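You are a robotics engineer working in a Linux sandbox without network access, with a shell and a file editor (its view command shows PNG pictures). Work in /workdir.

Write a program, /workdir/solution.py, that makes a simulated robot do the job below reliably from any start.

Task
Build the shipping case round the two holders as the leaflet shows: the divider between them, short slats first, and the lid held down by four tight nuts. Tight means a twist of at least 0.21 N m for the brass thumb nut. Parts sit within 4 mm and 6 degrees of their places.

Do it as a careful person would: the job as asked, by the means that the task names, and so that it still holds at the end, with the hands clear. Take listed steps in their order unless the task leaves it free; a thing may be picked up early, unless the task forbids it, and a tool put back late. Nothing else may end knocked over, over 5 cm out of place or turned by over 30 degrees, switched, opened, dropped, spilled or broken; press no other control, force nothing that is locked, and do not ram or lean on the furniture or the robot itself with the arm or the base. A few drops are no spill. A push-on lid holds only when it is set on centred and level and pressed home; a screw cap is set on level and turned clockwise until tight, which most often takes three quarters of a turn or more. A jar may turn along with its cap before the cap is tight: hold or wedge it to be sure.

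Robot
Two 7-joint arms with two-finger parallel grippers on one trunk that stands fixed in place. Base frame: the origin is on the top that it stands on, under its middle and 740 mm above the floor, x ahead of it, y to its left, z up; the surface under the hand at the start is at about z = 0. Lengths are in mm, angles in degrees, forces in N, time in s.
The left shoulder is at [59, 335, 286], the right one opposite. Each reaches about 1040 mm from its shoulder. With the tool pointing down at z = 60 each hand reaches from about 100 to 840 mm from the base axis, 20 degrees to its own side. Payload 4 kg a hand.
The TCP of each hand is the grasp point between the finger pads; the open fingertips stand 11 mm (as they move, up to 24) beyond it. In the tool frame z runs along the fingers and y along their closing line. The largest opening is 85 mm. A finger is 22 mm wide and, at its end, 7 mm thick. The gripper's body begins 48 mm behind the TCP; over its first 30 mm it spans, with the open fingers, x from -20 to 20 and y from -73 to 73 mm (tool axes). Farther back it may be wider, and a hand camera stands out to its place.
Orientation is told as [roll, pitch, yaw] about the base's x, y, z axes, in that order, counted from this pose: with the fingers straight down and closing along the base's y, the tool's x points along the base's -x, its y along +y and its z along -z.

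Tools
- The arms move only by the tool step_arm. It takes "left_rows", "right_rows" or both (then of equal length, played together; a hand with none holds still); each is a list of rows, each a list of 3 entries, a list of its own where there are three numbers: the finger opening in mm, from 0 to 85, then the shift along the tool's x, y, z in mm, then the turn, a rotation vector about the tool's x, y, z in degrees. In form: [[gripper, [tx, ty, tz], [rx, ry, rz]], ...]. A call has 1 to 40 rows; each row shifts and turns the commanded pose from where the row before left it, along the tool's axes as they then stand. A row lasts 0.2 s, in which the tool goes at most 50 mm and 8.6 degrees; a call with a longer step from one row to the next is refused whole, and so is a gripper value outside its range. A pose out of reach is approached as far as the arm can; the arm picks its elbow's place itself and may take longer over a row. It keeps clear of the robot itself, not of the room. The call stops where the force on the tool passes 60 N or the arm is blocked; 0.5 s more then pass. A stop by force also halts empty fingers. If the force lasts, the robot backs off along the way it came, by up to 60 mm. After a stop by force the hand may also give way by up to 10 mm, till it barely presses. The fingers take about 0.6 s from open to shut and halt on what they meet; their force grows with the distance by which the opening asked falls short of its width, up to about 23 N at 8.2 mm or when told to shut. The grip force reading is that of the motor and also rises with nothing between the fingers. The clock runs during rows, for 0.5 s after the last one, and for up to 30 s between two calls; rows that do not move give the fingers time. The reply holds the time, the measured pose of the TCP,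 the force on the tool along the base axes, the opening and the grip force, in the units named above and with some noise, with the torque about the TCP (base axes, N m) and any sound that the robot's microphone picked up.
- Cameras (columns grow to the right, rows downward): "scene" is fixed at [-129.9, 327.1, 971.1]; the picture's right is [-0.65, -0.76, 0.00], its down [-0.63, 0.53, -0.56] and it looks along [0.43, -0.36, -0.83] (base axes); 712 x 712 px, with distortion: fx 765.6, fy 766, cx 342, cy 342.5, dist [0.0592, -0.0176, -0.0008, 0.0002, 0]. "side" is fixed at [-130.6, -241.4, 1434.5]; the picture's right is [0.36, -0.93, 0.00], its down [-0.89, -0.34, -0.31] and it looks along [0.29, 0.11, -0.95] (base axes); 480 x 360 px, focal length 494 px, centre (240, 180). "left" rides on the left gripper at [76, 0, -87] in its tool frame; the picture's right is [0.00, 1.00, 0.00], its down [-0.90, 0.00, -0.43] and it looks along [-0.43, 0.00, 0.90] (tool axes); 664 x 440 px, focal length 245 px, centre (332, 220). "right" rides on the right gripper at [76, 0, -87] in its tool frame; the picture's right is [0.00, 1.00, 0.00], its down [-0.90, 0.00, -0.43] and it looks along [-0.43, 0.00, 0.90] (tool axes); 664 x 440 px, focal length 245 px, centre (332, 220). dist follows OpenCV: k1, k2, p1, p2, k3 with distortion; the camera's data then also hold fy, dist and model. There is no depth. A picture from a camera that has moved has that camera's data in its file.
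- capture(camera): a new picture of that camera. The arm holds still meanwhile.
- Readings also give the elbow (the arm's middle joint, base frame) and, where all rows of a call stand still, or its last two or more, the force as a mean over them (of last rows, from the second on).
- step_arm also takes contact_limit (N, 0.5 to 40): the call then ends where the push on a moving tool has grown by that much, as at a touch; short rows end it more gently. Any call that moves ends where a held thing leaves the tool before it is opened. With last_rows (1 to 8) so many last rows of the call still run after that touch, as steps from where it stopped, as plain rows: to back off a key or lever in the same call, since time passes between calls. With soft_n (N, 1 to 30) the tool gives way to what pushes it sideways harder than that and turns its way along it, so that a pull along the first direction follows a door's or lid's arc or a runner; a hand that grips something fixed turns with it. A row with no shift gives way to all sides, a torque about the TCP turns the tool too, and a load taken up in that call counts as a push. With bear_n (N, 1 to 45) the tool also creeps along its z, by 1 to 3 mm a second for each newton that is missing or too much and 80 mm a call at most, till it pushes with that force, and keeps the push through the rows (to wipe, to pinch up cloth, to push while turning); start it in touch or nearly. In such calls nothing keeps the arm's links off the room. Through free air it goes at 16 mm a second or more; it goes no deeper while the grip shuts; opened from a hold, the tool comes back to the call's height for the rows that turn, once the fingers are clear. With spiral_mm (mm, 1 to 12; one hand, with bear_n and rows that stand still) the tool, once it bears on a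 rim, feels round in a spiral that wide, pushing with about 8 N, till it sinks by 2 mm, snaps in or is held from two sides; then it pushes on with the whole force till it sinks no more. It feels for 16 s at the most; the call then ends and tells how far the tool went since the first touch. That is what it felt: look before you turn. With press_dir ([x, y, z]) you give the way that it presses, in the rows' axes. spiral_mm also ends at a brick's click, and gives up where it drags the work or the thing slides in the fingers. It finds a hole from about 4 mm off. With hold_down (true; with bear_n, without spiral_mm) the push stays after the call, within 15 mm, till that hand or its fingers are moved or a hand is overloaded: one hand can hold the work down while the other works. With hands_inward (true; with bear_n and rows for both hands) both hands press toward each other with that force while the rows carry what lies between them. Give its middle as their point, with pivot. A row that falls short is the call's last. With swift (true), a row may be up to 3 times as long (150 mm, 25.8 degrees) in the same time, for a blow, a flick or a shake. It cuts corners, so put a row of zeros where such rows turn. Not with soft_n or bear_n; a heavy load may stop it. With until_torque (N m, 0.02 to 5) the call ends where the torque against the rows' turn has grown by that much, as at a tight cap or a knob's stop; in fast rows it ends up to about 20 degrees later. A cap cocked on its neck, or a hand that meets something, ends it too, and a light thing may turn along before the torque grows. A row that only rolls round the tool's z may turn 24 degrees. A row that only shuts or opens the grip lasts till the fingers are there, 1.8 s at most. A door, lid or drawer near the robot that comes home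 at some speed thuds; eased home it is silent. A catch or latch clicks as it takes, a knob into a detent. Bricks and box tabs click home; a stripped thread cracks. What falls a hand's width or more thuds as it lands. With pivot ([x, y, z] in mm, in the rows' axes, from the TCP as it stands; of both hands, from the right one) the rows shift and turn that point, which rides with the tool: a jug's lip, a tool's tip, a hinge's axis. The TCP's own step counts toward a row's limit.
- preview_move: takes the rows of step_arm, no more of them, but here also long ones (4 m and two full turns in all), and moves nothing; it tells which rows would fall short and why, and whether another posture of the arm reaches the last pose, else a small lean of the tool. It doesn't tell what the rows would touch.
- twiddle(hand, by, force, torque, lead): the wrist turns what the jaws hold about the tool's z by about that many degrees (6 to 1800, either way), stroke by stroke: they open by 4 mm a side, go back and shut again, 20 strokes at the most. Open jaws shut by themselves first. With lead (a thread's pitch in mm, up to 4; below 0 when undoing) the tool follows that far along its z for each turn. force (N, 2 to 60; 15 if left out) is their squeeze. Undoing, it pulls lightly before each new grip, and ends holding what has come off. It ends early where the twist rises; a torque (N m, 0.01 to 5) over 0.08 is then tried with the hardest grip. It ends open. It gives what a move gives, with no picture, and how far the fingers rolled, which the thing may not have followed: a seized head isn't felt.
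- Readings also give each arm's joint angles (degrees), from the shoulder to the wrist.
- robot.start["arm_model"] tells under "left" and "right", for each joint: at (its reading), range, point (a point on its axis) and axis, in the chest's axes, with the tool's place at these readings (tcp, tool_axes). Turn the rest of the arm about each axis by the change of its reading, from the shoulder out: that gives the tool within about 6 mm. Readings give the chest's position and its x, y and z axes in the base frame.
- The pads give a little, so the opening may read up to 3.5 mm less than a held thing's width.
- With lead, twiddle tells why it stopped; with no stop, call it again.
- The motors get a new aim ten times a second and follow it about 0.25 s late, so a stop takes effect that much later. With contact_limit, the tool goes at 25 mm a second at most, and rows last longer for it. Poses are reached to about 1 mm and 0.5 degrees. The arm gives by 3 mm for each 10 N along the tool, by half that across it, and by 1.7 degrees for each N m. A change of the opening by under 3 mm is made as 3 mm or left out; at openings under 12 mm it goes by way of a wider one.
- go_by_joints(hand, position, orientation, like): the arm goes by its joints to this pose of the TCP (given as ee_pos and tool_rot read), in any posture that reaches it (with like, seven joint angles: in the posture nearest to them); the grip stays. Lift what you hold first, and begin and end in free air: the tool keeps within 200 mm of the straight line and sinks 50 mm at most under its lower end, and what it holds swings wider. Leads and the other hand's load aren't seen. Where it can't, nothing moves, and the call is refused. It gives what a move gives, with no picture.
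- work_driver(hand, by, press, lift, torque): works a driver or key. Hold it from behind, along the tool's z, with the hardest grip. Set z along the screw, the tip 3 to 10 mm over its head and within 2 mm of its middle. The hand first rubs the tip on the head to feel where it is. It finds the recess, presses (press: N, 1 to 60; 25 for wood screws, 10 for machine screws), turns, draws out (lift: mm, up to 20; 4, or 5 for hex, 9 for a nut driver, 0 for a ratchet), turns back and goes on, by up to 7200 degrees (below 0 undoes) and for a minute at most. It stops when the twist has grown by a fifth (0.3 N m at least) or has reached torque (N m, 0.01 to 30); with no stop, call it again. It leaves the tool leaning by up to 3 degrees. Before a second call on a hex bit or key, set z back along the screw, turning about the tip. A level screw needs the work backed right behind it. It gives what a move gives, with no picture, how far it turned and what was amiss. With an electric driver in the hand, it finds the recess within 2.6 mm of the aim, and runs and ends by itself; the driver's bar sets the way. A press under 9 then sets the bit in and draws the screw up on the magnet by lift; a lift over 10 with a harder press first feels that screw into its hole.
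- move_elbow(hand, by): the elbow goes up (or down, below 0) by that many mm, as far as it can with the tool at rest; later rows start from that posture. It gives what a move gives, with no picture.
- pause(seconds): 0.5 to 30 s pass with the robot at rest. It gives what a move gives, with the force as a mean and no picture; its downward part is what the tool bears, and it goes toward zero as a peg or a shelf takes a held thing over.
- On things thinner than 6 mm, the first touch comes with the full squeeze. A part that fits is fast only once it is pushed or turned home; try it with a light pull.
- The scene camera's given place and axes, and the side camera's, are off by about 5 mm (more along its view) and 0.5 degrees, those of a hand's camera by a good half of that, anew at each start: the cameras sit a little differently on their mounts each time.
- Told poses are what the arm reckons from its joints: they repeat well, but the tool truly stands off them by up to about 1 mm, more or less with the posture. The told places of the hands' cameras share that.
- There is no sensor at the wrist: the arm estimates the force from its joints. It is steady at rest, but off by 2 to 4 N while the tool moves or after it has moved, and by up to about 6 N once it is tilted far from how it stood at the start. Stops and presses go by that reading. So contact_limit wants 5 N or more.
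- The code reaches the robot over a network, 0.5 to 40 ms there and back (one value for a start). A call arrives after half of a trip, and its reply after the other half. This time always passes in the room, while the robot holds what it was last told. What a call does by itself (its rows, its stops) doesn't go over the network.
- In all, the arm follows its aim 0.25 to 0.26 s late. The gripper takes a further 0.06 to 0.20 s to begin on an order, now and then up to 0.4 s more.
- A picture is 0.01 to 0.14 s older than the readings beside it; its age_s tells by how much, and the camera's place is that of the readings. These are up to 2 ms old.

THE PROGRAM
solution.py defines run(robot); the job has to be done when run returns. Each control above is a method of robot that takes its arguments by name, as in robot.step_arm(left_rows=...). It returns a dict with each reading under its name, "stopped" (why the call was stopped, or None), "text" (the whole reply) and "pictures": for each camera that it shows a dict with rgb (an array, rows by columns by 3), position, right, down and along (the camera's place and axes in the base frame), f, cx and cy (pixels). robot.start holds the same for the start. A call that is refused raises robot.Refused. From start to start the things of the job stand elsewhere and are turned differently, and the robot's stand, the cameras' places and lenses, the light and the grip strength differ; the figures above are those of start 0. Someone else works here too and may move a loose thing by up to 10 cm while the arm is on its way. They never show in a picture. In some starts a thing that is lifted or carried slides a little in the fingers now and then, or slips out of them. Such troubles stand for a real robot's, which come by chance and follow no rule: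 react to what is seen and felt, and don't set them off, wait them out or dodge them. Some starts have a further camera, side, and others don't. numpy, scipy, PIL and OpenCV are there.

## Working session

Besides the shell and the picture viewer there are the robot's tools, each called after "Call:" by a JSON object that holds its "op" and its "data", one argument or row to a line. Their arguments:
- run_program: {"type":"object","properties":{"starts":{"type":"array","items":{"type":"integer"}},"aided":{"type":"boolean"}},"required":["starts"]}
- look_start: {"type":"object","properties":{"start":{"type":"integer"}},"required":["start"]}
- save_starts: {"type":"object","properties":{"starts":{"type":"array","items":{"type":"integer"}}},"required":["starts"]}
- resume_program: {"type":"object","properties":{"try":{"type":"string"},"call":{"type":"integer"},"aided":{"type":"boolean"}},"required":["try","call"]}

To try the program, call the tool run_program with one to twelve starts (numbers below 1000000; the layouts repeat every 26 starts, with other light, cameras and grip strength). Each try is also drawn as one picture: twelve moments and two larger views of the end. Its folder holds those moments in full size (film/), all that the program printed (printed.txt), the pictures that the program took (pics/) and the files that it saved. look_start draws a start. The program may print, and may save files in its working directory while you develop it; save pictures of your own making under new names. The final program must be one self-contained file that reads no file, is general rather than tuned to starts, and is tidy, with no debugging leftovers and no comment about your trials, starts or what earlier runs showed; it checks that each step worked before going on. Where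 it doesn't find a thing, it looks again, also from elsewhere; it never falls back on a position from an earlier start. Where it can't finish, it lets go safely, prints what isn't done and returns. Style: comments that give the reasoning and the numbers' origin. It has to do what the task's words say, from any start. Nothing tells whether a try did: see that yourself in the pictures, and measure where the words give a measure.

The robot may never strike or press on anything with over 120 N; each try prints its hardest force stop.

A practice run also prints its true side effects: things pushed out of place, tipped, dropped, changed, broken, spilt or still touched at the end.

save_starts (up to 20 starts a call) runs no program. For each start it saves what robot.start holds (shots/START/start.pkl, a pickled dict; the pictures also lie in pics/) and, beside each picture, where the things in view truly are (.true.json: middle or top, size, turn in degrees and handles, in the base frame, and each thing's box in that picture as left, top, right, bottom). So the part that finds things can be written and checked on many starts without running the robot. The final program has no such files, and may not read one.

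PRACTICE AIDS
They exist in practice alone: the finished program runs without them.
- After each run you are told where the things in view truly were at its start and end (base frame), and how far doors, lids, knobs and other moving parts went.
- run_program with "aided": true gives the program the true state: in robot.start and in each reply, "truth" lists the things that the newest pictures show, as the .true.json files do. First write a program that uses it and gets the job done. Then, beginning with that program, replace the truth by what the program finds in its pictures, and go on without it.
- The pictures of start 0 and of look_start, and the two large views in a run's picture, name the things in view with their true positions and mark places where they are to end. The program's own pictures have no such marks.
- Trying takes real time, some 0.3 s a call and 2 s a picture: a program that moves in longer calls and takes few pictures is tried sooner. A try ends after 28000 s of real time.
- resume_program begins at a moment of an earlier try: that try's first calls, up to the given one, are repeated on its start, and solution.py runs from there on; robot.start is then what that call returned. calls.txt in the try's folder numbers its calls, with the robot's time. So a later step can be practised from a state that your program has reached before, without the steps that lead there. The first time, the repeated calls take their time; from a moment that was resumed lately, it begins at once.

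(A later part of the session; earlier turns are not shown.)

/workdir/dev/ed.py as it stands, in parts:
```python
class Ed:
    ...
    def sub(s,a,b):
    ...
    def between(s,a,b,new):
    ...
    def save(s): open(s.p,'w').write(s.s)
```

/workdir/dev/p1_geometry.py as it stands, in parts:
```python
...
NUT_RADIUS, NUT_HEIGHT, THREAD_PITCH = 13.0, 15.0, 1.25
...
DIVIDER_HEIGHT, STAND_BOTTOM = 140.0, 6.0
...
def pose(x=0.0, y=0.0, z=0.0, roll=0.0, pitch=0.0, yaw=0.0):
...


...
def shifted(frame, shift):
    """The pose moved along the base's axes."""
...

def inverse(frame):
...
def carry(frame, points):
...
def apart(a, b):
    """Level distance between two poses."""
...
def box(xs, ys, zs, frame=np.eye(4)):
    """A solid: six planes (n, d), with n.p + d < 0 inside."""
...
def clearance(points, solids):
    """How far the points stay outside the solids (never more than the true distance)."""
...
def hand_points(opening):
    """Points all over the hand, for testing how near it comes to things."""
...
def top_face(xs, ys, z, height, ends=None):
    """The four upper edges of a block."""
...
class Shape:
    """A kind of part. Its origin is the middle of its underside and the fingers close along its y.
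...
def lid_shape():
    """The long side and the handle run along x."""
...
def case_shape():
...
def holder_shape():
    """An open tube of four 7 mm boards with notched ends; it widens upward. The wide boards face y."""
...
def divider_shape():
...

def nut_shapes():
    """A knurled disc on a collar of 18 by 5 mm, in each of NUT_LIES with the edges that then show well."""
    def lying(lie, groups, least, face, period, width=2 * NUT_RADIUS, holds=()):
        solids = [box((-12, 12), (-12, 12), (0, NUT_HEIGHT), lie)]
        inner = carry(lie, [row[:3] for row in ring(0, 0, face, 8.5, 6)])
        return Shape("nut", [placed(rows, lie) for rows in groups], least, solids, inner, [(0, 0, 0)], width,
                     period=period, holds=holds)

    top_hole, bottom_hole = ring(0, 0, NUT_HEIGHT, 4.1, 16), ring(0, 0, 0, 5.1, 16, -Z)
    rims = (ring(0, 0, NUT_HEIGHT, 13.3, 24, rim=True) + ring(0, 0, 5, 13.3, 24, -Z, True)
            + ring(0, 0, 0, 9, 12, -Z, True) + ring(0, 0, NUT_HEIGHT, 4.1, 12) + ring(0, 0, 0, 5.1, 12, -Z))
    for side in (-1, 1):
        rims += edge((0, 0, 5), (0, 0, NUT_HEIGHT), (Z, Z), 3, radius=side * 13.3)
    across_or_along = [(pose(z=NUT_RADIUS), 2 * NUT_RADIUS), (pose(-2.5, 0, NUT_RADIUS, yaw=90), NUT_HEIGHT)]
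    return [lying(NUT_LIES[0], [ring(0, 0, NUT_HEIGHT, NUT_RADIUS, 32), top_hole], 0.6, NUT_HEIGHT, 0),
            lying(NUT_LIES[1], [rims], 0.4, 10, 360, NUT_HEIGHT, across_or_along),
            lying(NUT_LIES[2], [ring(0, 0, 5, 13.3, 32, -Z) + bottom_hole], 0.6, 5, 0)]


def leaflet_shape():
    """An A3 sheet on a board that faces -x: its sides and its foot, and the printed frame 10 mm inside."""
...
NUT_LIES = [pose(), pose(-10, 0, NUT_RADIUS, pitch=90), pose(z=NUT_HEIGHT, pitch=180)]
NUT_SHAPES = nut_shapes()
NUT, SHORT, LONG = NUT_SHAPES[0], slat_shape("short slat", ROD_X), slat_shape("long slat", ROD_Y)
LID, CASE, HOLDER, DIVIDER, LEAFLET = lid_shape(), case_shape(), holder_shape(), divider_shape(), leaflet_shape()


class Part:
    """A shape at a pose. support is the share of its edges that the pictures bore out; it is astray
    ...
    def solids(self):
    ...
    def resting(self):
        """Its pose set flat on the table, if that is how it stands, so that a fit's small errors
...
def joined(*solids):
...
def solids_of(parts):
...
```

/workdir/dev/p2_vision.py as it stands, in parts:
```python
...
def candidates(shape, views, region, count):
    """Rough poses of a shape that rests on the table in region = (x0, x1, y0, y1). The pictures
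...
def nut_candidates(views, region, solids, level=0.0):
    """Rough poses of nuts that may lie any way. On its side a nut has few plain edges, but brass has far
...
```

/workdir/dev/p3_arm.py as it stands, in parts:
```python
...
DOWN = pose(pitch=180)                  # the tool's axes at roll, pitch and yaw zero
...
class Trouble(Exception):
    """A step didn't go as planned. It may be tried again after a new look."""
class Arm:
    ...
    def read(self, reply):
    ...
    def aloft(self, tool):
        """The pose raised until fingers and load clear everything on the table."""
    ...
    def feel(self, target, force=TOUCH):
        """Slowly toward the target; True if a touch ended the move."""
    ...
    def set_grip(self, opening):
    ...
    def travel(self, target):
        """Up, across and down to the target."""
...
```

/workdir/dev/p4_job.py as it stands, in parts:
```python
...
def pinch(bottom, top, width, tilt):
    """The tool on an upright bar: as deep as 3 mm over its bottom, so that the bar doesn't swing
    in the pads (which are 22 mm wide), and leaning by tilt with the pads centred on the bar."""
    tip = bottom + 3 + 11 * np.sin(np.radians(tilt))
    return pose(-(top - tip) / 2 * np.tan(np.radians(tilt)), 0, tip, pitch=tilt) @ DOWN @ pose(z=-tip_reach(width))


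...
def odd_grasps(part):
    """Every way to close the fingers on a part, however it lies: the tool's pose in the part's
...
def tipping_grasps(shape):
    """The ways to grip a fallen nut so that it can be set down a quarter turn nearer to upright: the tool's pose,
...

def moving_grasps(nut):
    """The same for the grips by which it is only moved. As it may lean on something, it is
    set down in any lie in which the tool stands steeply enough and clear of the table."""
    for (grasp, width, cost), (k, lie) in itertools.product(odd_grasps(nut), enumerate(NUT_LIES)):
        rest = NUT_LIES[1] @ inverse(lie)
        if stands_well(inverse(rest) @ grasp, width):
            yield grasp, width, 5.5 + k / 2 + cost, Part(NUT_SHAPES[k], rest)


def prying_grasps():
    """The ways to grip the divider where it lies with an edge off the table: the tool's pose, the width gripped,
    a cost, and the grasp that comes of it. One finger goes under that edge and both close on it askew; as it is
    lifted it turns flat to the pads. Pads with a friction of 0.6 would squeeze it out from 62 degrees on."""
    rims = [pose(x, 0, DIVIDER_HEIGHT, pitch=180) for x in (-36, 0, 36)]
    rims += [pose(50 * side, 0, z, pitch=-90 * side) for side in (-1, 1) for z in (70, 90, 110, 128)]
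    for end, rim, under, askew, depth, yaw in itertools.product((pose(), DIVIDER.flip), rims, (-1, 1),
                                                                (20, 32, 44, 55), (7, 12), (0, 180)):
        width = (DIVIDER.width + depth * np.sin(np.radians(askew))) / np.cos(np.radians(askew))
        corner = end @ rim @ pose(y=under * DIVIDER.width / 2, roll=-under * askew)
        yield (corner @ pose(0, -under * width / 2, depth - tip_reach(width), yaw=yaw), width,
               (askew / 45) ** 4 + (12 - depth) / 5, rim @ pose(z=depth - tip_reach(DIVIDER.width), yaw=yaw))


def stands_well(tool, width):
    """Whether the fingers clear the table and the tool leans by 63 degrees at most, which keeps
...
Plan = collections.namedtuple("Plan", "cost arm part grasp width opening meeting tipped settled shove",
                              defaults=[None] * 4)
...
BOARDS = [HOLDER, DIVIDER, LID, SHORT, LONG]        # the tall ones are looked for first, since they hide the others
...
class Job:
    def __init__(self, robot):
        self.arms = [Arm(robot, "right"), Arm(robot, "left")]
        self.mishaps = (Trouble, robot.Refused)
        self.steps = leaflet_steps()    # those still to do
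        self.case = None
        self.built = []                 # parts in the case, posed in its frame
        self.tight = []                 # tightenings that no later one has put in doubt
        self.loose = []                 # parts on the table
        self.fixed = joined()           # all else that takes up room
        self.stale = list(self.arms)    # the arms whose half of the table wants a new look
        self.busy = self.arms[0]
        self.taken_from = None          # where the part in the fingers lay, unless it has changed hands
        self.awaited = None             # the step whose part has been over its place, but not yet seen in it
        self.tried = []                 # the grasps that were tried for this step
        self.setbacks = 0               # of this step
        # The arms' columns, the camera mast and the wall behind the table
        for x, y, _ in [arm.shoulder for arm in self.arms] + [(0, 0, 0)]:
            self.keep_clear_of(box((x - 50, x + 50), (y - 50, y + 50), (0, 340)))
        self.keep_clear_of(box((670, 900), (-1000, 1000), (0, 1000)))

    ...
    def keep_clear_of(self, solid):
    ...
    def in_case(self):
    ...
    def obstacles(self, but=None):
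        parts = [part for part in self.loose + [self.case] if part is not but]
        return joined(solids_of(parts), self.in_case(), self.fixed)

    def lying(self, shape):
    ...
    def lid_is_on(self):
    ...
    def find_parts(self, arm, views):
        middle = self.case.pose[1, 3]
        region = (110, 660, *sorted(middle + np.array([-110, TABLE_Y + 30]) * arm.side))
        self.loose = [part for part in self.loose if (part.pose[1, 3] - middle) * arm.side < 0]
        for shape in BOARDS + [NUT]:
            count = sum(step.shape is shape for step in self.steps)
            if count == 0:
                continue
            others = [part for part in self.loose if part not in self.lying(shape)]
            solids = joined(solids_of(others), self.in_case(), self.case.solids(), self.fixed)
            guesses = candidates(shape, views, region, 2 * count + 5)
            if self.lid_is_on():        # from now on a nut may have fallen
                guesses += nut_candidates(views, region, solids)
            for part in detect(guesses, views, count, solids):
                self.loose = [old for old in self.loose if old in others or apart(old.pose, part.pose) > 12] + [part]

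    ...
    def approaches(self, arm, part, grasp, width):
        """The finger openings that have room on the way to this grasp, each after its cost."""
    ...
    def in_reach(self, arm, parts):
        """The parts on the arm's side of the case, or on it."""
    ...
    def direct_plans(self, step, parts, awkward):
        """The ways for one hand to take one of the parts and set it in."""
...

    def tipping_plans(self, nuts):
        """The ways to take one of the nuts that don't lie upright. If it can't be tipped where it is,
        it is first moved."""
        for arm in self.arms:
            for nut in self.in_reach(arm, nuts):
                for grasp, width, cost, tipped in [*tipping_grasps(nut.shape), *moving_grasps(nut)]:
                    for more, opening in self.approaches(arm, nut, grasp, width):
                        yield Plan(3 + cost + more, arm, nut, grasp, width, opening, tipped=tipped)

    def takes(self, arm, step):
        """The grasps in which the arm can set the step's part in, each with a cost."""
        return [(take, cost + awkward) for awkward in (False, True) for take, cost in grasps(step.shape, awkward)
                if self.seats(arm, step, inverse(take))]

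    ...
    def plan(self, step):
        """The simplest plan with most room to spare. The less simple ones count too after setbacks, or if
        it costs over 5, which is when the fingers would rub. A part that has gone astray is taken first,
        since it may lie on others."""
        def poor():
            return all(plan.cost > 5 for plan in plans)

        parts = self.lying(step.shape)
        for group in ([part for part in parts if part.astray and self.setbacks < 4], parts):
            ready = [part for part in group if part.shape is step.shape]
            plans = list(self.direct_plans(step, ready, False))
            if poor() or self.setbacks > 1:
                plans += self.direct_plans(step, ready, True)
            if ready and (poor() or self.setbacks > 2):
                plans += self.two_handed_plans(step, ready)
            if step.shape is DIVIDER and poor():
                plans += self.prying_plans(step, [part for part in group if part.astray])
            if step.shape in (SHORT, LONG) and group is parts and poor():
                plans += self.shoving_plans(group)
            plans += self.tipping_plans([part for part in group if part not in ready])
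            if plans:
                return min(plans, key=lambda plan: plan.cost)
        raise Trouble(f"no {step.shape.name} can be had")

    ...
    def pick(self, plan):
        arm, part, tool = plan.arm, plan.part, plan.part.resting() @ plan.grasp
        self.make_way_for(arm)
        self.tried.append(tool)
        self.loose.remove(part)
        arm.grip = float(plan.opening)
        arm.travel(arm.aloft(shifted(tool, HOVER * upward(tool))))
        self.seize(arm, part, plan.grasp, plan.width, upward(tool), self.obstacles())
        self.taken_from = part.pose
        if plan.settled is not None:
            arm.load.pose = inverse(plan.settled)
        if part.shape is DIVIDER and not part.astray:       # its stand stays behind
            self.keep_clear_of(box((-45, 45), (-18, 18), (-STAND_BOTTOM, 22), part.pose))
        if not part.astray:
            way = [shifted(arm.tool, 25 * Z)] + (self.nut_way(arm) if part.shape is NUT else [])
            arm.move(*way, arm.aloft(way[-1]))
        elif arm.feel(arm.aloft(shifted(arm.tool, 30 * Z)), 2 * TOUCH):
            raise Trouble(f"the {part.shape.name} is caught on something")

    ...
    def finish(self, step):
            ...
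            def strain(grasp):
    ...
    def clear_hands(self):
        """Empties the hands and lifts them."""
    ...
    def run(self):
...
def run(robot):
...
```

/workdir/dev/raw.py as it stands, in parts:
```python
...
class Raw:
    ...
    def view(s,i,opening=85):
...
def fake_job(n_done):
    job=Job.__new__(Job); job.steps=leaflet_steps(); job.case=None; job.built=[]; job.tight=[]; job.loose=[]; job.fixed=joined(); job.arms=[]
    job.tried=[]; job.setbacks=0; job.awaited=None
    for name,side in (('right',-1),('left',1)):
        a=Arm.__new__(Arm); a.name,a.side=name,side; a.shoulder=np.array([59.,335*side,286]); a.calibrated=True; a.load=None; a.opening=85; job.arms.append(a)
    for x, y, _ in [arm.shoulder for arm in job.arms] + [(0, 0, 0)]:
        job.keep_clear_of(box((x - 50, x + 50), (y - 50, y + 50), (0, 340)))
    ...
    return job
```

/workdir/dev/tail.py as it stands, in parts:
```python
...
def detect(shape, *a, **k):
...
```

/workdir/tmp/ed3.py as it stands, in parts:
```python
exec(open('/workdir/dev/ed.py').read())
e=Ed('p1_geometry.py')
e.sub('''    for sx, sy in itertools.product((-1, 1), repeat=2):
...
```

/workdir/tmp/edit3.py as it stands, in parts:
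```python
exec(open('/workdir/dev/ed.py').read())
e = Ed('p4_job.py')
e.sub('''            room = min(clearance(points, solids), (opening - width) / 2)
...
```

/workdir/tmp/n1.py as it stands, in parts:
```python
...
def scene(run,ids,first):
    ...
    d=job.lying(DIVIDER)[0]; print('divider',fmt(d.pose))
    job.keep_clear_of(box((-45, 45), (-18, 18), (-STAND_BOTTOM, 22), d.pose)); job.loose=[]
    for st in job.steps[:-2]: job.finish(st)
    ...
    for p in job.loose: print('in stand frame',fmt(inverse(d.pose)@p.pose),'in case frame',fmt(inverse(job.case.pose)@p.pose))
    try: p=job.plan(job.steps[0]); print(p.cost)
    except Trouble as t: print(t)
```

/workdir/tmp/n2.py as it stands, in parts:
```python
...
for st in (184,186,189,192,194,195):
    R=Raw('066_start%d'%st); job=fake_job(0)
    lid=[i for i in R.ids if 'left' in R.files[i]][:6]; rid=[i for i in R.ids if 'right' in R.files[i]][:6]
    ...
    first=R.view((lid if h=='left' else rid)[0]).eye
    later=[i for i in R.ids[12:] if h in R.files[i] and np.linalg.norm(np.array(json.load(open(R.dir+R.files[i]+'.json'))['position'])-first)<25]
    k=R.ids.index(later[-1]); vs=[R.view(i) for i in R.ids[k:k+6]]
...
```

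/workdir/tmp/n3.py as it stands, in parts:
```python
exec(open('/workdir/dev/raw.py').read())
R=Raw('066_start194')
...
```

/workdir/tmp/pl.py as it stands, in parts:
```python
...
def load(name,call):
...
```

```bash
cd /workdir && cat > tmp/e1.py <<'E'
exec(open('/workdir/dev/ed.py').read())
Ed('p1_geometry.py').sub('''def nut_shapes():''','''def stand_shape():
    """The divider's stand: two cheeks with a slot between them."""
    cheeks = [row for side in (-1, 1) for row in top_face((-35, 35), (3.5 * side, 17 * side), 24, 24, ends=2)]
    return Shape("stand", [cheeks], 0.7, [box((-35, 35), (-17, 17), (0, 24))],
                 [(x, y, 24) for x in (-25, 0, 25) for y in (-10, 10)])


def nut_shapes():''').sub('''LID, CASE, HOLDER, DIVIDER, LEAFLET = lid_shape(), case_shape(), holder_shape(), divider_shape(), leaflet_shape()
''','''LID, CASE, HOLDER, DIVIDER = lid_shape(), case_shape(), holder_shape(), divider_shape()
STAND, LEAFLET = stand_shape(), leaflet_shape()
''').save()
e=Ed('p4_job.py')
e.sub("tip = bottom + 3 + 11 * np.sin(np.radians(tilt))","tip = bottom + 3 + 11 * abs(np.sin(np.radians(tilt)))")
e.between('def moving_grasps(nut):','def prying_grasps','''def moving_grasps(nut):
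    """The same for the grips by which it is only moved, away from what it has rolled against. If it lies flat,
    the hand may lean from that and take it off the pads' middle. If not, it may itself lean on that, so it is
    set down in any lie in which the tool stands steeply enough and clear of the table."""
    if not nut.shape.period:
        for yaw, aside, tilt in itertools.product(range(0, 360, 15), (-5, 0, 5), range(-42, 43, 14)):
            grasp = pose(yaw=yaw) @ pose(aside) @ pinch(-1, NUT_HEIGHT, NUT.width, tilt)
            yield grasp, NUT.width, 3 + abs(aside) / 10 + abs(tilt) / 30, Part(nut.shape, pose())
    for (grasp, width, cost), (k, lie) in itertools.product(odd_grasps(nut), enumerate(NUT_LIES)):
        rest = NUT_LIES[1] @ inverse(lie)
        if stands_well(inverse(rest) @ grasp, width):
            yield grasp, width, 5.5 + k / 2 + cost, Part(NUT_SHAPES[k], rest)


''')
e.sub('''        self.fixed = joined()           # all else that takes up room
''','''        self.stand = []                 # the divider's stand, once that is out of it
        self.fixed = joined()           # all else that takes up room
''')
e.sub("parts = [part for part in self.loose + [self.case] if part is not but]","parts = [part for part in self.loose + self.stand + [self.case] if part is not but]")
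e.sub('''        for shape in BOARDS + [NUT]:
            count''','''        if self.stand:                  # it is light enough to be shifted by what falls against it
            self.stand = detect(candidates(STAND, views, region, 5), views, 1, self.in_case()) or self.stand
        for shape in BOARDS + [NUT]:
            count''')
e.sub("solids = joined(solids_of(others), self.in_case(), self.case.solids(), self.fixed)","solids = joined(solids_of(others + self.stand), self.in_case(), self.case.solids(), self.fixed)")
e.sub('''            self.keep_clear_of(box((-45, 45), (-18, 18), (-STAND_BOTTOM, 22), part.pose))''','''            self.stand = [Part(STAND, shifted(part.resting(), -STAND_BOTTOM * Z))]''')
e.between('    def tipping_plans(self, nuts):','    def takes(','''    def tipping_plans(self, nuts):
        """The ways to take one of the nuts that can't be set on as they lie: to tip it, or to move it first."""
        for arm in self.arms:
            for nut in self.in_reach(arm, nuts):
                tipping = () if nut.shape is NUT else tipping_grasps(nut.shape)
                for grasp, width, cost, tipped in [*tipping, *moving_grasps(nut)]:
                    for more, opening in self.approaches(arm, nut, grasp, width):
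                        yield Plan(3 + cost + more, arm, nut, grasp, width, opening, tipped=tipped)

''')
e.sub('''            plans += self.tipping_plans([part for part in group if part not in ready])
''','''            if step.shape is NUT and (poor() or self.setbacks > 2):
                plans += self.tipping_plans(group)
''')
e.save()
Ed('raw.py').sub("job.loose=[];","job.loose=[]; job.stand=[];").save()
E
python3 tmp/e1.py && sed -i 's/job.keep_clear_of(box((-45, 45), (-18, 18), (-STAND_BOTTOM, 22), d.pose))/job.stand=[Part(STAND,shifted(d.resting(),-6*Z))]/; s/print(p.cost)/print("cost %.1f"%p.cost,p.arm.name,fmt(p.part.pose@p.grasp@DOWN),p.opening,p.tipped and NUT_SHAPES.index(p.tipped.shape),"%.1fs"%(time.time()-t0))/; s/    try: p=job.plan/    t0=time.time()\n    try: p=job.plan/' tmp/n1.py && python3 tmp/n1.py
```

```text
divider (459.2 203.9 6.1 | -0.1 -0.0 86.2)
case (405.5 -59.7 -0.9 | -0.1 -0.1 -0.4) [(0, '(404.4 89.0 -0.2 | -0.0 0.0 -0.0)', 0.9208333333333333, np.False_)]
in stand frame (-118.4 47.0 -6.2 | -0.1 0.1 -86.2) in case frame (-2.2 148.7 0.9 | 0.1 0.1 0.4)
cost 7.3 left (405.5 93.4 27.8 | 0.0 -14.0 -105.0) 46 0 8.1s
divider (459.2 203.9 6.1 | -0.1 -0.0 86.2)
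case (405.5 -59.3 -0.5 | -0.0 -0.1 -0.3) [(0, '(404.3 88.8 -0.6 | -0.0 0.0 -0.0)', 0.9343629343629344, np.False_)]
in stand frame (-118.5 47.1 -6.5 | -0.0 0.1 -86.2) in case frame (-2.1 148.2 -0.0 | -0.0 0.1 0.3)
cost 7.3 left (405.5 93.2 27.4 | -0.0 -14.0 -105.0) 46 0 7.4s
divider (473.8 237.4 6.1 | -0.2 0.0 89.3)
case (402.9 7.5 -0.6 | -0.0 -0.3 -1.0) [(2, '(501.4 237.0 -0.1 | 0.0 0.0 0.0)', 0.7815442561205274, np.False_)]
in stand frame (-0.0 -27.6 -6.3 | 0.0 0.2 -89.3) in case frame (94.7 231.1 -0.1 | 0.0 0.3 1.0)
cost 7.0 left (501.4 237.0 25.9 | -0.0 -0.0 -180.0) 46 2 5.1s
divider (473.8 237.4 6.1 | -0.2 0.0 89.3)
case (402.9 7.1 -1.0 | -0.2 -0.3 -0.9) [(2, '(501.7 236.9 -0.4 | 0.0 0.0 -0.0)', 0.7992957746478874, np.False_)]
in stand frame (-0.1 -27.8 -6.6 | 0.0 0.2 -89.3) in case frame (95.0 231.4 0.8 | 0.2 0.3 0.9)
cost 7.0 left (501.7 236.9 25.7 | -0.0 -0.0 180.0) 46 2 5.8s
```

```bash
cd /workdir && cat > tmp/n4.py <<'E'
exec(open('/workdir/tmp/n1.py').read().split("if __name__")[0])
R,job,vs,d=scene('066_start194',[1129,1132,1135,1138,1141,1144],0)
cx,cy=job.case.pose[:2,3]
def ok(x,y,k,yaw):
    nut=Part(NUT_SHAPES[k],pose(x,y,yaw=yaw)); job.loose=[nut]
    if k==0 and next(job.direct_plans(job.steps[0],[nut],False),None): return 'D'
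    p=next(job.tipping_plans([nut]),None)
    return '.' if p is None else 'm' if p.tipped.shape is nut.shape else 't'
which=int(sys.argv[1])
spots=[('front',cx-91,cy+y) for y in (0,60,110)]+[('front+10',cx-101,cy+y) for y in (0,110)]+[('end',cx+x,cy+132) for x in (-70,0,40,70,85)]+[('end+10',cx+x,cy+142) for x in (0,70)]
spots+=[('foot',cx+80,cy+y) for y in (150,170,190)]+[('wall',645,y) for y in (250,350,500)]+[('col',x,y) for x,y in ((122,335),(140,335),(180,335),(120,280),(60,260),(60,420),(120,150),(70,0),(120,0),(0,150),(0,500),(300,590),(600,590))]
for n,x,y in spots[which::2]:
    print(n,round(x),round(y),ok(x,y,0,0),ok(x,y,2,0),''.join(ok(x,y,1,yaw) for yaw in (0,45,90,135,180,270)),flush=True)
E
export OMP_NUM_THREADS=1 OPENBLAS_NUM_THREADS=1; (python3 tmp/n4.py 0 > tmp/a0.txt & python3 tmp/n4.py 1 > tmp/a1.txt; wait); cat tmp/a0.txt tmp/a1.txt | sort
```

```text
case (402.9 7.1 -1.0 | -0.2 -0.3 -0.9) [(2, '(501.7 236.9 -0.4 | 0.0 0.0 -0.0)', 0.7992957746478874, np.False_)]
case (402.9 7.1 -1.0 | -0.2 -0.3 -0.9) [(2, '(501.7 236.9 -0.4 | 0.0 0.0 -0.0)', 0.7992957746478874, np.False_)]
col 0 150 m t t.m.tm
col 0 500 m t tttttm
col 120 0 D t tttmmm
col 120 150 m t ttmmmt
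col 120 280 m t tmmmmt
col 122 335 m t t.mmmm
col 140 335 m t ttmmmm
col 180 335 m t tttmmt
col 300 590 D t tttttt
col 60 260 m t .m.m..
col 60 420 m t mtttmm
col 600 590 D t mmmttt
col 70 0 m t ttmmmm
divider (473.8 237.4 6.1 | -0.2 0.0 89.3)
divider (473.8 237.4 6.1 | -0.2 0.0 89.3)
end 333 139 m t m.t.mm
end 403 139 m t mttmmm
end 443 139 m t m.tmmm
end 473 139 m t mmt.mm
end 488 139 m m mm....
end+10 403 149 m t mttmmm
end+10 473 149 m t mmttmm
foot 483 157 m t mmmtmm
foot 483 177 D t mmmmmm
foot 483 197 D t .m.t..
front 312 117 m t mmmmmm
front 312 67 m t mmmttm
front 312 7 m t mmmttm
front+10 302 117 m t mmtmmm
front+10 302 7 m t mmmtmm
wall 645 250 m t mmmttm
wall 645 350 m t mmmttm
wall 645 500 m t mmmttm
```

```bash
cd /workdir && ls -t dev/*.py | head -40; grep -l NUT dev/*.py; cat dev/build.py; ls runs | awk -F_ '{print $1}' | uniq | tr '\n' ' '; df -h /workdir | tail -1
```

```text
dev/raw.py
dev/p4_job.py
dev/p1_geometry.py
dev/e17.py
dev/e16.py
dev/tail.py
dev/pics0.py
dev/e15.py
dev/p2_vision.py
dev/e14.py
dev/e13b.py
dev/e13.py
dev/e12.py
dev/p3_arm.py
dev/e11.py
dev/e10.py
dev/e9.py
dev/e8.py
dev/e7.py
dev/e6.py
dev/dropper.py
dev/t10.py
dev/e5.py
dev/lab.py
dev/e4.py
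dev/build.py
dev/t9.py
dev/t7.py
dev/t8.py
dev/t6.py
dev/t3.py
dev/new1.py
dev/t5.py
dev/fallen.py
dev/e3.py
dev/nonuts.py
dev/ed.py
dev/e2.py
dev/t4.py
dev/e1.py
dev/e6.py
dev/lab.py
dev/p1_geometry.py
dev/p2_vision.py
dev/p3_arm.py
dev/p4_job.py
dev/t2.py
dev/t6.py
dev/tail.py
"""build.py [final | debug [RUN CALL] [exp=FILE]]"""
import sys, pickle, base64, glob
d='/workdir/dev/'
src=''.join(open(d+f).read() for f in ('p1_geometry.py','p2_vision.py','p3_arm.py','p4_job.py'))
args=[a for a in sys.argv[1:] if '=' not in a]; opts=dict(a.split('=') for a in sys.argv[1:] if '=' in a)
if args and args[0]=='debug':
    tail=open(d+'tail.py').read()
    if len(args)>2:
        S=pickle.load(open(glob.glob('/workdir/runs/%03d_start%s/log.pkl'%(int(args[1].partition('_')[0]),args[1].partition('_')[2] or '*'))[0],'rb'))['states']; n=int(args[2])
        tail=tail.replace('_RESUME = None','_RESUME = %r'%base64.b64encode(pickle.dumps((n,S[n]))))
    if 'exp' in opts: tail=tail.replace('#EXPERIMENT',''.join(open(d+f).read() for f in opts['exp'].split(',')))
    src+=tail
open('/workdir/solution.py','w').write(src)
compile(src,'solution.py','exec'); print(len(src.split('\n')),'lines')
003 004 005 006 007 008 009 010 011 012 013 014 015 016 017 018 019 020 021 022 023 024 025 026 027 028 029 030 031 032 033 034 035 036 037 038 039 040 041 042 043 044 045 046 047 048 049 050 051 052 053 056 057 066 /dev/vda        252G   11G   71G  14% /
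```

```bash
cd /workdir && cat dev/e6.py; echo ------; cat dev/e17.py; echo -----; cat dev/pics0.py; ls -d /workdir/*/ ; ls -d runs/*/log.pkl | tail -12; ls -dt */*/ | head
```

```text
# drops each nut once, somewhere on its carry
_dropped = set(); _job = []
def DROP(shape, n):
    left = len(_job[0].steps)
    if shape is NUT and left not in _dropped:
        _dropped.add(left); return int(_rng.integers(12, 85))
def experiment(job):
    _seed(job); _job.append(job)
    job.steps = [s for s in job.steps if s.shape]
    job.run()
------
# practice only: narrow picks and a push
def experiment(job):
    for arm in job.arms: job.survey(arm)
    step = next(s for s in job.steps if s.shape is LONG)
    def tight():
        ps = job.lying(LONG)
        return sorted(ps, key=lambda p: min(abs(p.pose[1, 3] - q.pose[1, 3]) for q in ps if q is not p))[:2]
    for k in (0, 1):
        plan = min(job.direct_plans(step, [tight()[k]], False), key=lambda p: p.cost)
        try:
            job.pick(plan); print("picked", plan.opening, round(plan.cost, 1), _fmt(plan.part.pose))
            job.loose.append(job.put_back(plan.arm))
        except Trouble as t: print(t)
        job.clear_hands()
    job.survey(job.arms[1])
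    plan = min(job.shoving_plans(tight()), key=lambda p: p.cost)
    print("shove", _fmt(plan.part.pose), plan.shove.round())
    job.push_along(plan)
-----
# practice only: a resumed start has no pictures
_ainit = Arm.__init__
def _ainit2(self, robot, name):
    if name not in robot.start["pictures"]: robot.start["pictures"][name] = robot._r.capture(camera=name)["pictures"][name]
    _ainit(self, robot, name)
Arm.__init__ = _ainit2
/workdir/dev/
/workdir/dev_bak20/
/workdir/dev_bak25/
/workdir/dev_bak28/
/workdir/dev_bak36/
/workdir/dev_bak37/
/workdir/dev_bak38/
/workdir/dev_bak45/
/workdir/dev_bak50/
/workdir/dev_bak53/
/workdir/dev_bak56/
/workdir/dev_bak66/
/workdir/keep/
/workdir/pics/
/workdir/runs/
/workdir/shots/
/workdir/start0/
/workdir/tmp/
runs/040_start15/log.pkl
runs/040_start8/log.pkl
runs/040_start9/log.pkl
runs/041_start126/log.pkl
runs/042_start31/log.pkl
runs/043_start30/log.pkl
runs/043_start31/log.pkl
runs/044_start13/log.pkl
runs/045_start13/log.pkl
runs/049_start0/log.pkl
runs/051_start142/log.pkl
runs/052_start142/log.pkl
keep/066_start194/
keep/066_start189/
runs/066_start191/
runs/066_start184/
runs/066_start195/
runs/066_start187/
runs/066_start190/
runs/066_start188/
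runs/066_start186/
runs/066_start185/
```

```bash
cd /workdir && python3 - <<'E'
exec(open('/workdir/dev/ed.py').read())
Ed('p4_job.py').sub('''            if self.lid_is_on():        # from now on a nut may have fallen
                guesses += nut_candidates(views, region, solids)''','''            if self.lid_is_on():        # from now on a nut may have fallen, and have rolled far
                guesses += nut_candidates(views, (0, *region[1:]), solids)''').save()
E
cat > tmp/mk18.py <<'E'
exec(open('/workdir/dev/raw.py').read())
st=int(sys.argv[1]); R=Raw('066_start%d'%st)
rid=[i for i in R.ids if 'right' in R.files[i]][:6]; first=R.view(rid[0]).eye
later=[i for i in R.ids[12:] if 'right' in R.files[i] and np.linalg.norm(np.array(json.load(open(R.dir+R.files[i]+'.json'))['position'])-first)<10]
L=[l.split() for l in open(R.dir+'../calls.txt')]; caps=[int(l[0]) for l in L if l[-1]=='capture']
print(later,'call',caps[R.ids.index(later[0])-1])
open('/workdir/dev/e18m.py','w').write('_MOUNTS = %r\n_SEED = %d\n'%({h:m.tolist() for h,m in R.mounts.items()},int(sys.argv[2])))
E
cat > dev/e18.py <<'E'
# practice only: nuts let go beside things
def experiment(job):
    rng = np.random.default_rng(_SEED)
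    for arm in job.arms: arm.mount, arm.calibrated = np.array(_MOUNTS[arm.name]), True
    for st in job.steps[:17]: job.finish(st)
    job.stand = [Part(STAND, pose(600, 580))]
    job.steps = [s for s in job.steps if s.shape]
    kinds = ["end", "stand", "front", "stand", "end", "foot", "wall", "stand", "front", "end", "column", "stand"]
    insert, plan, last = Job.insert, Job.plan, []
    def plan2(self, step):
        every = self.lying(NUT)
        if last:
            want = sorted(every, key=lambda p: -min(apart(p.pose, q) for q in last[0]))[:1] if len(every) == 4 else []
        else:
            want = sorted(every, key=lambda p: -p.pose[1, 3])[:1]
            last.append([p.pose for p in every if p not in want])
        self.lying = lambda shape: want
        try: return plan(self, step)
        finally: del self.lying
    def drop(self, arm, step):
        if not kinds: raise KeyboardInterrupt
        kind, c = kinds.pop(0), self.case.resting()
        for _ in range(3000):
            s = self.stand[0].resting() @ pose(yaw=rng.choice([90, 270]))
            face = {"end": c @ pose(rng.uniform(-60, 50), 118, yaw=90), "front": c @ pose(-77, rng.uniform(0, 100), yaw=180),
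                    "stand": s @ pose(17, rng.uniform(-20, 20)), "foot": c @ pose(94, rng.uniform(150, 200), yaw=180),
                    "wall": pose(650, rng.uniform(330, 450), yaw=180), "column": pose(115, 335, yaw=0)}[kind]
            lean = rng.uniform(25, 60)
            tool = face @ pose(rng.uniform(17, 22), 0, rng.uniform(15, 70), pitch=lean) @ pose(yaw=rng.choice([0, 180])) @ DOWN @ pose(z=-18)
            if max(arm.strain(tool), arm.strain(arm.aloft(tool))) < .97 and clearance(np.vstack([carry(shifted(tool, h * Z), hand_points(40)) for h in (0, 60, 120)]), self.obstacles()) > 2: break
        else: raise Trouble("no place for " + kind)
        arm.travel(shifted(tool, 20 * Z)); arm.feel(tool); arm.load = None; arm.set_grip(38)
        arm.slipped_at = arm.tool[:2, 3]; self.tried = []; self.setbacks = 0
        raise Trouble("LET GO at the %s, lean %.0f, height %.0f, time %.0f" % (kind, lean, tool[2, 3], arm.robot.t))
    Job.insert, Job.plan = drop, plan2
    try: job.run()
    except KeyboardInterrupt: job.clear_hands(); print("all fetched")
E
python3 tmp/mk18.py 186 1; python3 dev/build.py debug exp=pics0.py,e18m.py,e18.py; cat runs/066_start186/printed.txt
```

```text
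[616] call 565
2181 lines
The divider stands 0.5 mm from the middle.
Looking again: the short slat isn't where it was.
A nut stands fast at 0.42 N m, 0.2 mm from its seat.
A nut stands fast at 0.39 N m, 0.4 mm from its seat.
A nut stands fast at 0.35 N m, -0.2 mm from its seat.
A nut stands fast at 0.55 N m, -0.2 mm from its seat.
A nut stands fast at 0.39 N m, 0.4 mm from its seat.
A nut stands fast at 0.44 N m, -0.2 mm from its seat.
A nut stands fast at 0.50 N m, -0.4 mm from its seat.
The case is built and its four nuts are tight.
```

Call:
{"op": "resume_program", "data": {
  "try": "066_start186",
  "call": 565
}}

```text
start 186: the program ran to its end; ended at 1488 s after 429 calls; force stops 0; side effects: none; picture: runs/067_start186/film.png
truly, at the start (base frame, mm): case floor middle [405.0, -60.0, 99.0], turned -90.0 degrees; short slat middle [241.0, -255.0, 14.0], turned 3.0 degrees; short slat middle [206.0, -301.0, 14.0], turned 2.0 degrees; long slat middle [263.0, 86.0, 14.0], turned -1.0 degrees; long slat middle [297.0, 155.0, 14.0], turned -12.0 degrees; short slat middle [207.0, -345.0, 14.0], turned 4.0 degrees; short slat middle [252.0, -392.0, 14.0], turned 0.0 degrees; long slat middle [300.0, 223.0, 14.0], turned 0.0 degrees; long slat middle [239.0, 276.0, 14.0], turned -2.0 degrees; short slat middle [236.0, -429.0, 14.0], turned 3.0 degrees; short slat middle [194.0, -496.0, 14.0], turned -12.0 degrees; long slat middle [272.0, 328.0, 14.0], turned -1.0 degrees; long slat middle [330.0, 406.0, 14.0], turned -5.0 degrees; waxed holder middle [408.0, -236.0, 79.0], turned -88.0 degrees; waxed holder middle [401.0, -405.0, 79.0], turned -105.0 degrees; card divider middle [515.0, 220.0, 76.0], turned -65.0 degrees
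truly, at the end (base frame, mm): case floor middle [405.0, -60.0, 99.0], turned -90.0 degrees; short slat middle [405.0, 43.0, 26.0], turned 180.0 degrees; short slat middle [405.0, -164.0, 26.0], turned 0.0 degrees; long slat middle [343.0, -60.0, 161.0], turned 90.0 degrees; long slat middle [343.0, -60.0, 53.0], turned 90.0 degrees; short slat middle [406.0, -162.0, 80.0], turned 0.0 degrees; short slat middle [405.0, 44.0, 134.0], turned -180.0 degrees; long slat middle [467.0, -60.0, 53.0], turned 90.0 degrees; long slat middle [467.0, -59.0, 107.0], turned 90.0 degrees; short slat middle [404.0, -163.0, 134.0], turned 0.0 degrees; short slat middle [405.0, 43.0, 80.0], turned -180.0 degrees; long slat middle [344.0, -59.0, 107.0], turned 90.0 degrees; long slat middle [468.0, -59.0, 161.0], turned 90.0 degrees; waxed holder middle [405.0, -14.0, 91.0], turned -91.0 degrees; waxed holder middle [405.0, -106.0, 91.0], turned -90.0 degrees; card divider middle [406.0, -60.0, 82.0], turned 0.0 degrees
Looking again: LET GO at the end, lean 54, height 56, time 818.
Looking again: LET GO at the stand, lean 41, height 51, time 954.
Looking again: LET GO at the front, lean 29, height 52, time 1043.
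Looking again: the left hand didn't get where it was sent: out of reach.
Looking again: the left hand didn't get where it was sent: out of reach.
Looking again: the nut isn't where it was.
Looking again: the nut isn't where it was.
Looking again: no nut can be had.
Looking again: the nut isn't where it was.
Not done: nut, nut, nut, nut.
end: real 996 s, robot 1488 s, 428 calls, 4 steps left
```

```bash
cd /workdir && grep -n "TROUBLE\|plan \|detect\|case (" runs/067_start186/log.txt | cut -c1-230; n=$(grep -n "out of reach" runs/067_start186/log.txt | head -1 | cut -d: -f1); sed -n "$((n-8)),$((n+6))p" runs/067_start186/log.txt | cut -c1-250
```

```text
9:   case (406.2 -60.1 0.0 | 0.0 -0.3 0.2) s0.77
10:   detect stand 0.0s
11:   detect nut 0.6s (378.3 -535.8 -0.1 | 0.0 -0.0 0.0)s1.00 (549.0 -415.7 -0.2 | -0.0 0.0 0.0)s0.89
12:   detect nothing 0.0s
13:   detect nothing 0.0s
22:   case (405.5 -60.7 -0.6 | -0.1 -0.1 0.3) s0.74
23:   detect stand 0.1s n(515.1 219.8 -0.3 | -0.0 -0.1 115.4)s0.91
24:   detect nut 0.5s (578.3 341.8 -0.1 | 0.0 -0.0 0.0)s0.92 (514.8 320.8 -0.1 | 0.0 -0.0 -0.0)s0.89
26:   plan 0.4s cost 3.6 left nut  (578.3 341.8 -0.1 | 0.0 -0.0 0.0) tool (578.3 341.8 26.5 | -0.0 0.0 100.0) w26 o46   
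41:!! TROUBLE LET GO at the end, lean 54, height 56, time 818
56:   case (405.7 -60.6 -0.5 | -0.0 -0.1 0.1) s0.80
57:   detect stand 0.1s n(515.2 219.8 -0.4 | -0.2 -0.1 115.3)s0.96
58:   detect nut 1.1s (447.0 86.7 0.0 | -0.0 -0.0 -0.0)s0.98 (514.8 320.8 -0.0 | 0.0 0.0 0.0)s0.84
60:   plan 5.6s cost 7.7 left nut  (447.0 86.7 0.0 | -0.0 -0.0 -0.0) tool (449.3 95.6 28.4 | 0.0 -28.0 -105.0) w26 o46   
75:   plan 0.9s cost 3.8 left nut  (310.0 349.0 0.0 | 0.0 0.0 0.0) tool (313.8 352.1 28.6 | 0.0 15.0 40.0) w26 o46   
90:!! TROUBLE LET GO at the stand, lean 41, height 51, time 954
105:   case (405.7 -60.6 -0.3 | -0.0 -0.1 0.2) s0.73
106:   detect stand 0.1s n(519.7 222.1 -0.4 | -0.1 -0.1 113.1)s0.91
107:   detect nut 1.1s (485.9 213.5 -0.5 | 0.0 -0.0 0.0)s0.95 (514.9 320.9 -0.2 | 0.0 -0.0 -0.0)s0.91
109:   plan 0.3s cost 3.9 left nut  (485.9 213.5 -0.5 | 0.0 -0.0 0.0) tool (485.9 213.5 26.1 | 0.0 -0.0 20.0) w26 o46   
122:!! TROUBLE LET GO at the front, lean 29, height 52, time 1043
137:   case (405.9 -60.8 -0.5 | -0.1 -0.1 0.1) s0.75
138:   detect stand 0.1s n(519.8 221.7 -0.5 | -0.2 0.0 113.2)s0.92
139:   detect nut 0.7s (312.9 -21.7 1.7 | -0.0 -0.0 0.0)s0.78 (514.8 320.9 0.0 | 0.1 -0.0 -0.0)s0.78
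141:   plan 9.2s cost 7.5 left nut  (312.9 -21.7 1.7 | -0.0 -0.0 0.0) tool (308.3 -21.7 29.7 | -0.0 -14.0 0.0) w26 o46   
146:!! TROUBLE the left hand didn't get where it was sent: out of reach
155:   case (406.0 -60.4 -0.5 | 0.0 -0.1 0.2) s0.65
156:   detect stand 0.0s n(519.7 221.7 -0.2 | -0.1 -0.0 113.2)s0.92
157:   detect nut 0.2s (514.7 320.8 0.2 | 0.0 -0.0 0.0)s0.89 (312.8 -23.4 0.7 | 0.0 -0.0 0.0)s0.64
166:   case (406.6 -60.5 0.1 | -0.1 -0.3 0.2) s0.76
167:   detect stand 0.0s
168:   detect nut 0.5s (378.4 -535.7 0.3 | 0.0 -0.0 -0.0)s1.00 (548.7 -415.7 0.4 | -0.0 0.0 0.0)s0.92
170:   plan 9.8s cost 8.1 left nut  (312.8 -23.4 0.7 | 0.0 -0.0 0.0) tool (303.3 -23.4 28.7 | 0.0 -14.0 -0.0) w26 o46   
176:!! TROUBLE the left hand didn't get where it was sent: out of reach
185:   case (405.4 -61.1 -0.3 | -0.1 -0.1 0.0) s0.74
186:   detect stand 0.1s n(519.4 221.7 -0.0 | -0.0 -0.1 113.1)s0.99
187:   detect nut 0.3s (514.7 320.9 0.0 | 0.0 -0.0 -0.0)s0.97 (313.1 -23.8 0.0 | -0.0 -0.0 -0.0)s0.63
195:   case (405.7 -60.7 -0.2 | -0.1 -0.2 0.1) s0.79
196:   detect stand 0.0s
197:   detect nut 0.4s (378.4 -535.8 0.2 | 0.0 -0.0 -0.0)s1.00 (548.8 -415.8 0.2 | -0.0 0.0 0.0)s0.97 (313.0 -21.6 -0.0 | -0.0 -0.0 0.0)s0.72
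199:   plan 10.9s cost 8.9 left nut  (313.0 -21.6 -0.0 | -0.0 -0.0 0.0) tool (303.8 -21.6 28.4 | -0.0 -28.0 0.0) w26 o46   
205:!! TROUBLE the nut isn't where it was
214:   case (405.1 -60.1 0.0 | 0.0 0.0 0.0) s0.69
215:   detect stand 0.1s n(519.1 222.0 0.3 | -0.1 -0.1 112.8)s0.98
216:   detect nut 1.0s (514.6 320.8 0.5 | 0.0 0.0 0.0)s0.94 1(302.7 -22.1 8.6 | -3.8 -68.1 -175.8)s0.78
225:   case (405.6 -60.9 0.0 | -0.2 -0.1 0.1) s0.72
226:   detect stand 0.0s
227:   detect nut 0.6s (378.4 -535.7 0.4 | 0.0 0.0 -0.0)s1.00 (548.7 -415.7 0.7 | -0.0 -0.0 0.0)s0.85 (312.9 -21.4 0.6 | -0.0 -0.0 0.0)s0.62
229:   plan 10.9s cost 9.6 left nut  (312.9 -21.4 0.6 | -0.0 -0.0 0.0) tool (298.7 -21.4 29.0 | -0.0 -28.0 0.0) w26 o46   
235:!! TROUBLE the nut isn't where it was
243:   case (404.6 -60.1 -0.4 | 0.1 0.2 0.2) s0.66
244:   detect stand 0.0s n(519.2 221.8 0.2 | -0.0 -0.0 112.9)s0.92
245:   detect nut 0.3s (514.6 320.9 -0.0 | 0.0 -0.0 -0.0)s0.95
246:   detect nothing 0.0s
247:   detect nothing 0.0s
256:   case (405.6 -60.7 -0.2 | -0.1 -0.1 0.2) s0.78
257:   detect stand 0.0s n(496.0 31.6 0.0 | 0.0 -0.0 88.9)s0.73
258:   detect nut 0.5s (378.4 -535.6 0.4 | 0.0 -0.0 -0.0)s1.00 (548.8 -415.6 0.3 | -0.0 0.0 0.0)s0.96
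259:   detect nothing 0.0s
260:   detect nothing 0.0s
262:!! TROUBLE no nut can be had
270:   case (405.8 -60.6 -0.1 | -0.1 -0.1 0.1) s0.77
271:   detect stand 0.0s
272:   detect nut 0.5s (378.3 -535.8 -0.1 | 0.0 0.0 0.0)s1.00 (548.8 -415.7 0.3 | -0.0 -0.0 0.0)s0.92 (313.0 -21.6 -0.0 | 0.0 -0.0 0.0)s0.74
281:   case (405.2 -61.1 -0.4 | -0.1 0.0 0.1) s0.71
282:   detect stand 0.0s n(519.6 222.1 0.1 | -0.0 -0.1 113.1)s0.92
283:   detect nut 0.3s (514.6 320.8 0.1 | 0.0 -0.0 0.0)s0.92 (312.8 -24.0 -0.0 | -0.0 -0.0 0.0)s0.75
285:   plan 10.2s cost 10.3 right nut  (312.8 -24.0 -0.0 | -0.0 -0.0 0.0) tool (304.0 -21.6 28.4 | 0.0 -28.0 -15.0) w26 o46   
291:!! TROUBLE the nut isn't where it was
   detect stand 0.1s n(519.8 221.7 -0.5 | -0.2 0.0 113.2)s0.92
   detect nut 0.7s (312.9 -21.7 1.7 | -0.0 -0.0 0.0)s0.78 (514.8 320.9 0.0 | 0.1 -0.0 -0.0)s0.78
== call 211 real 698s: put_in, 4 steps left, next nut
   plan 9.2s cost 7.5 left nut  (312.9 -21.7 1.7 | -0.0 -0.0 0.0) tool (308.3 -21.7 29.7 | -0.0 -14.0 0.0) w26 o46   
#212 t1113.2 r7.5 step_arm left {'left_rows': 33} [308.3, -21.5, 231.1] [0.0, -14.5, -0.1] F [1.0, -1.8, 2.9] M [0.1, 0.19, 0.06] w 46.3 g0 q [21, 29, -63, 102, 44, 68, 81]  
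   fit16 nut  [214] (313.2 -21.5 0.1 | 0.0 -0.0 0.0) moved [0.3, 0.2, 0.1, 0.0, -0.0, 0.0] s0.56
#215 t1115.8 r2.5 step_arm left {'left_rows': 5} [311.5, -22.8, 89.2] [-0.8, -16.1, 0.1] F [-1.1, 7.0, 43.9] M [-0.13, -0.66, 0.27] w 46.3 g0 q [32, 40, -48, 115, 64, 50, 60]  
#216 t1116.5 r3.6 step_arm left {'left_rows': 1} [310.4, -23.6, 90.5] [-1.2, -16.3, -0.1] F [-0.7, 1.5, 7.3] M [-0.15, -0.01, 0.08] w 46.3 g0 q [32, 41, -49, 115, 65, 50, 59]  
!! TROUBLE the left hand didn't get where it was sent: out of reach
#217 t1118.0 r4.2 step_arm left {'left_rows': 5} [311.5, -23.6, 240.9] [-1.3, -15.8, -0.1] F [0.3, -1.1, 2.3] M [-0.08, 0.2, 0.06] w 46.3 g0 q [20, 27, -62, 103, 44, 66, 82]  
== call 217 real 726s: survey, 4 steps left, next nut
#218 t1122.1 r1.8 step_arm left {'left_rows': 17} [400.1, 446.4, 272.5] [0.2, 24.4, 10.2] F [-0.4, -3.4, 1.7] M [0.41, 0.03, -0.22] w 85.3 g0 q [-52, 44, -70, 81, 30, 104, 152]  
#221 t1125.5 r1.1 step_arm left {'left_rows': 9} [502.8, 376.0, 319.9] [0.5, 15.3, 70.2] F [-1.5, 0.3, 2.3] M [0.0, 0.1, 0.22] w 85.3 g0 q [-45, 35, -58, 73, 14, 90, 102]  
#224 t1130.0 r1.4 step_arm left {'left_rows': 14} [420.9, 405.5, 289.7] [-0.3, 0.3, 150.1] F [0.6, -1.6, 2.5] M [0.0, 0.21, -0.05] w 85.3 g0 q [-40, 12, -34, 98, 7, 71, 34]  
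#227 t1132.7 r0.8 step_arm left {'left_rows': 5} [411.5, 225.6, 260.1] [0.1, 9.7, 130.0] F [2.8, -0.8, 3.0] M [0.06, 0.73, -0.14] w 85.3 g0 q [-30, 10, -47, 109, 2, 56, 33]  
```

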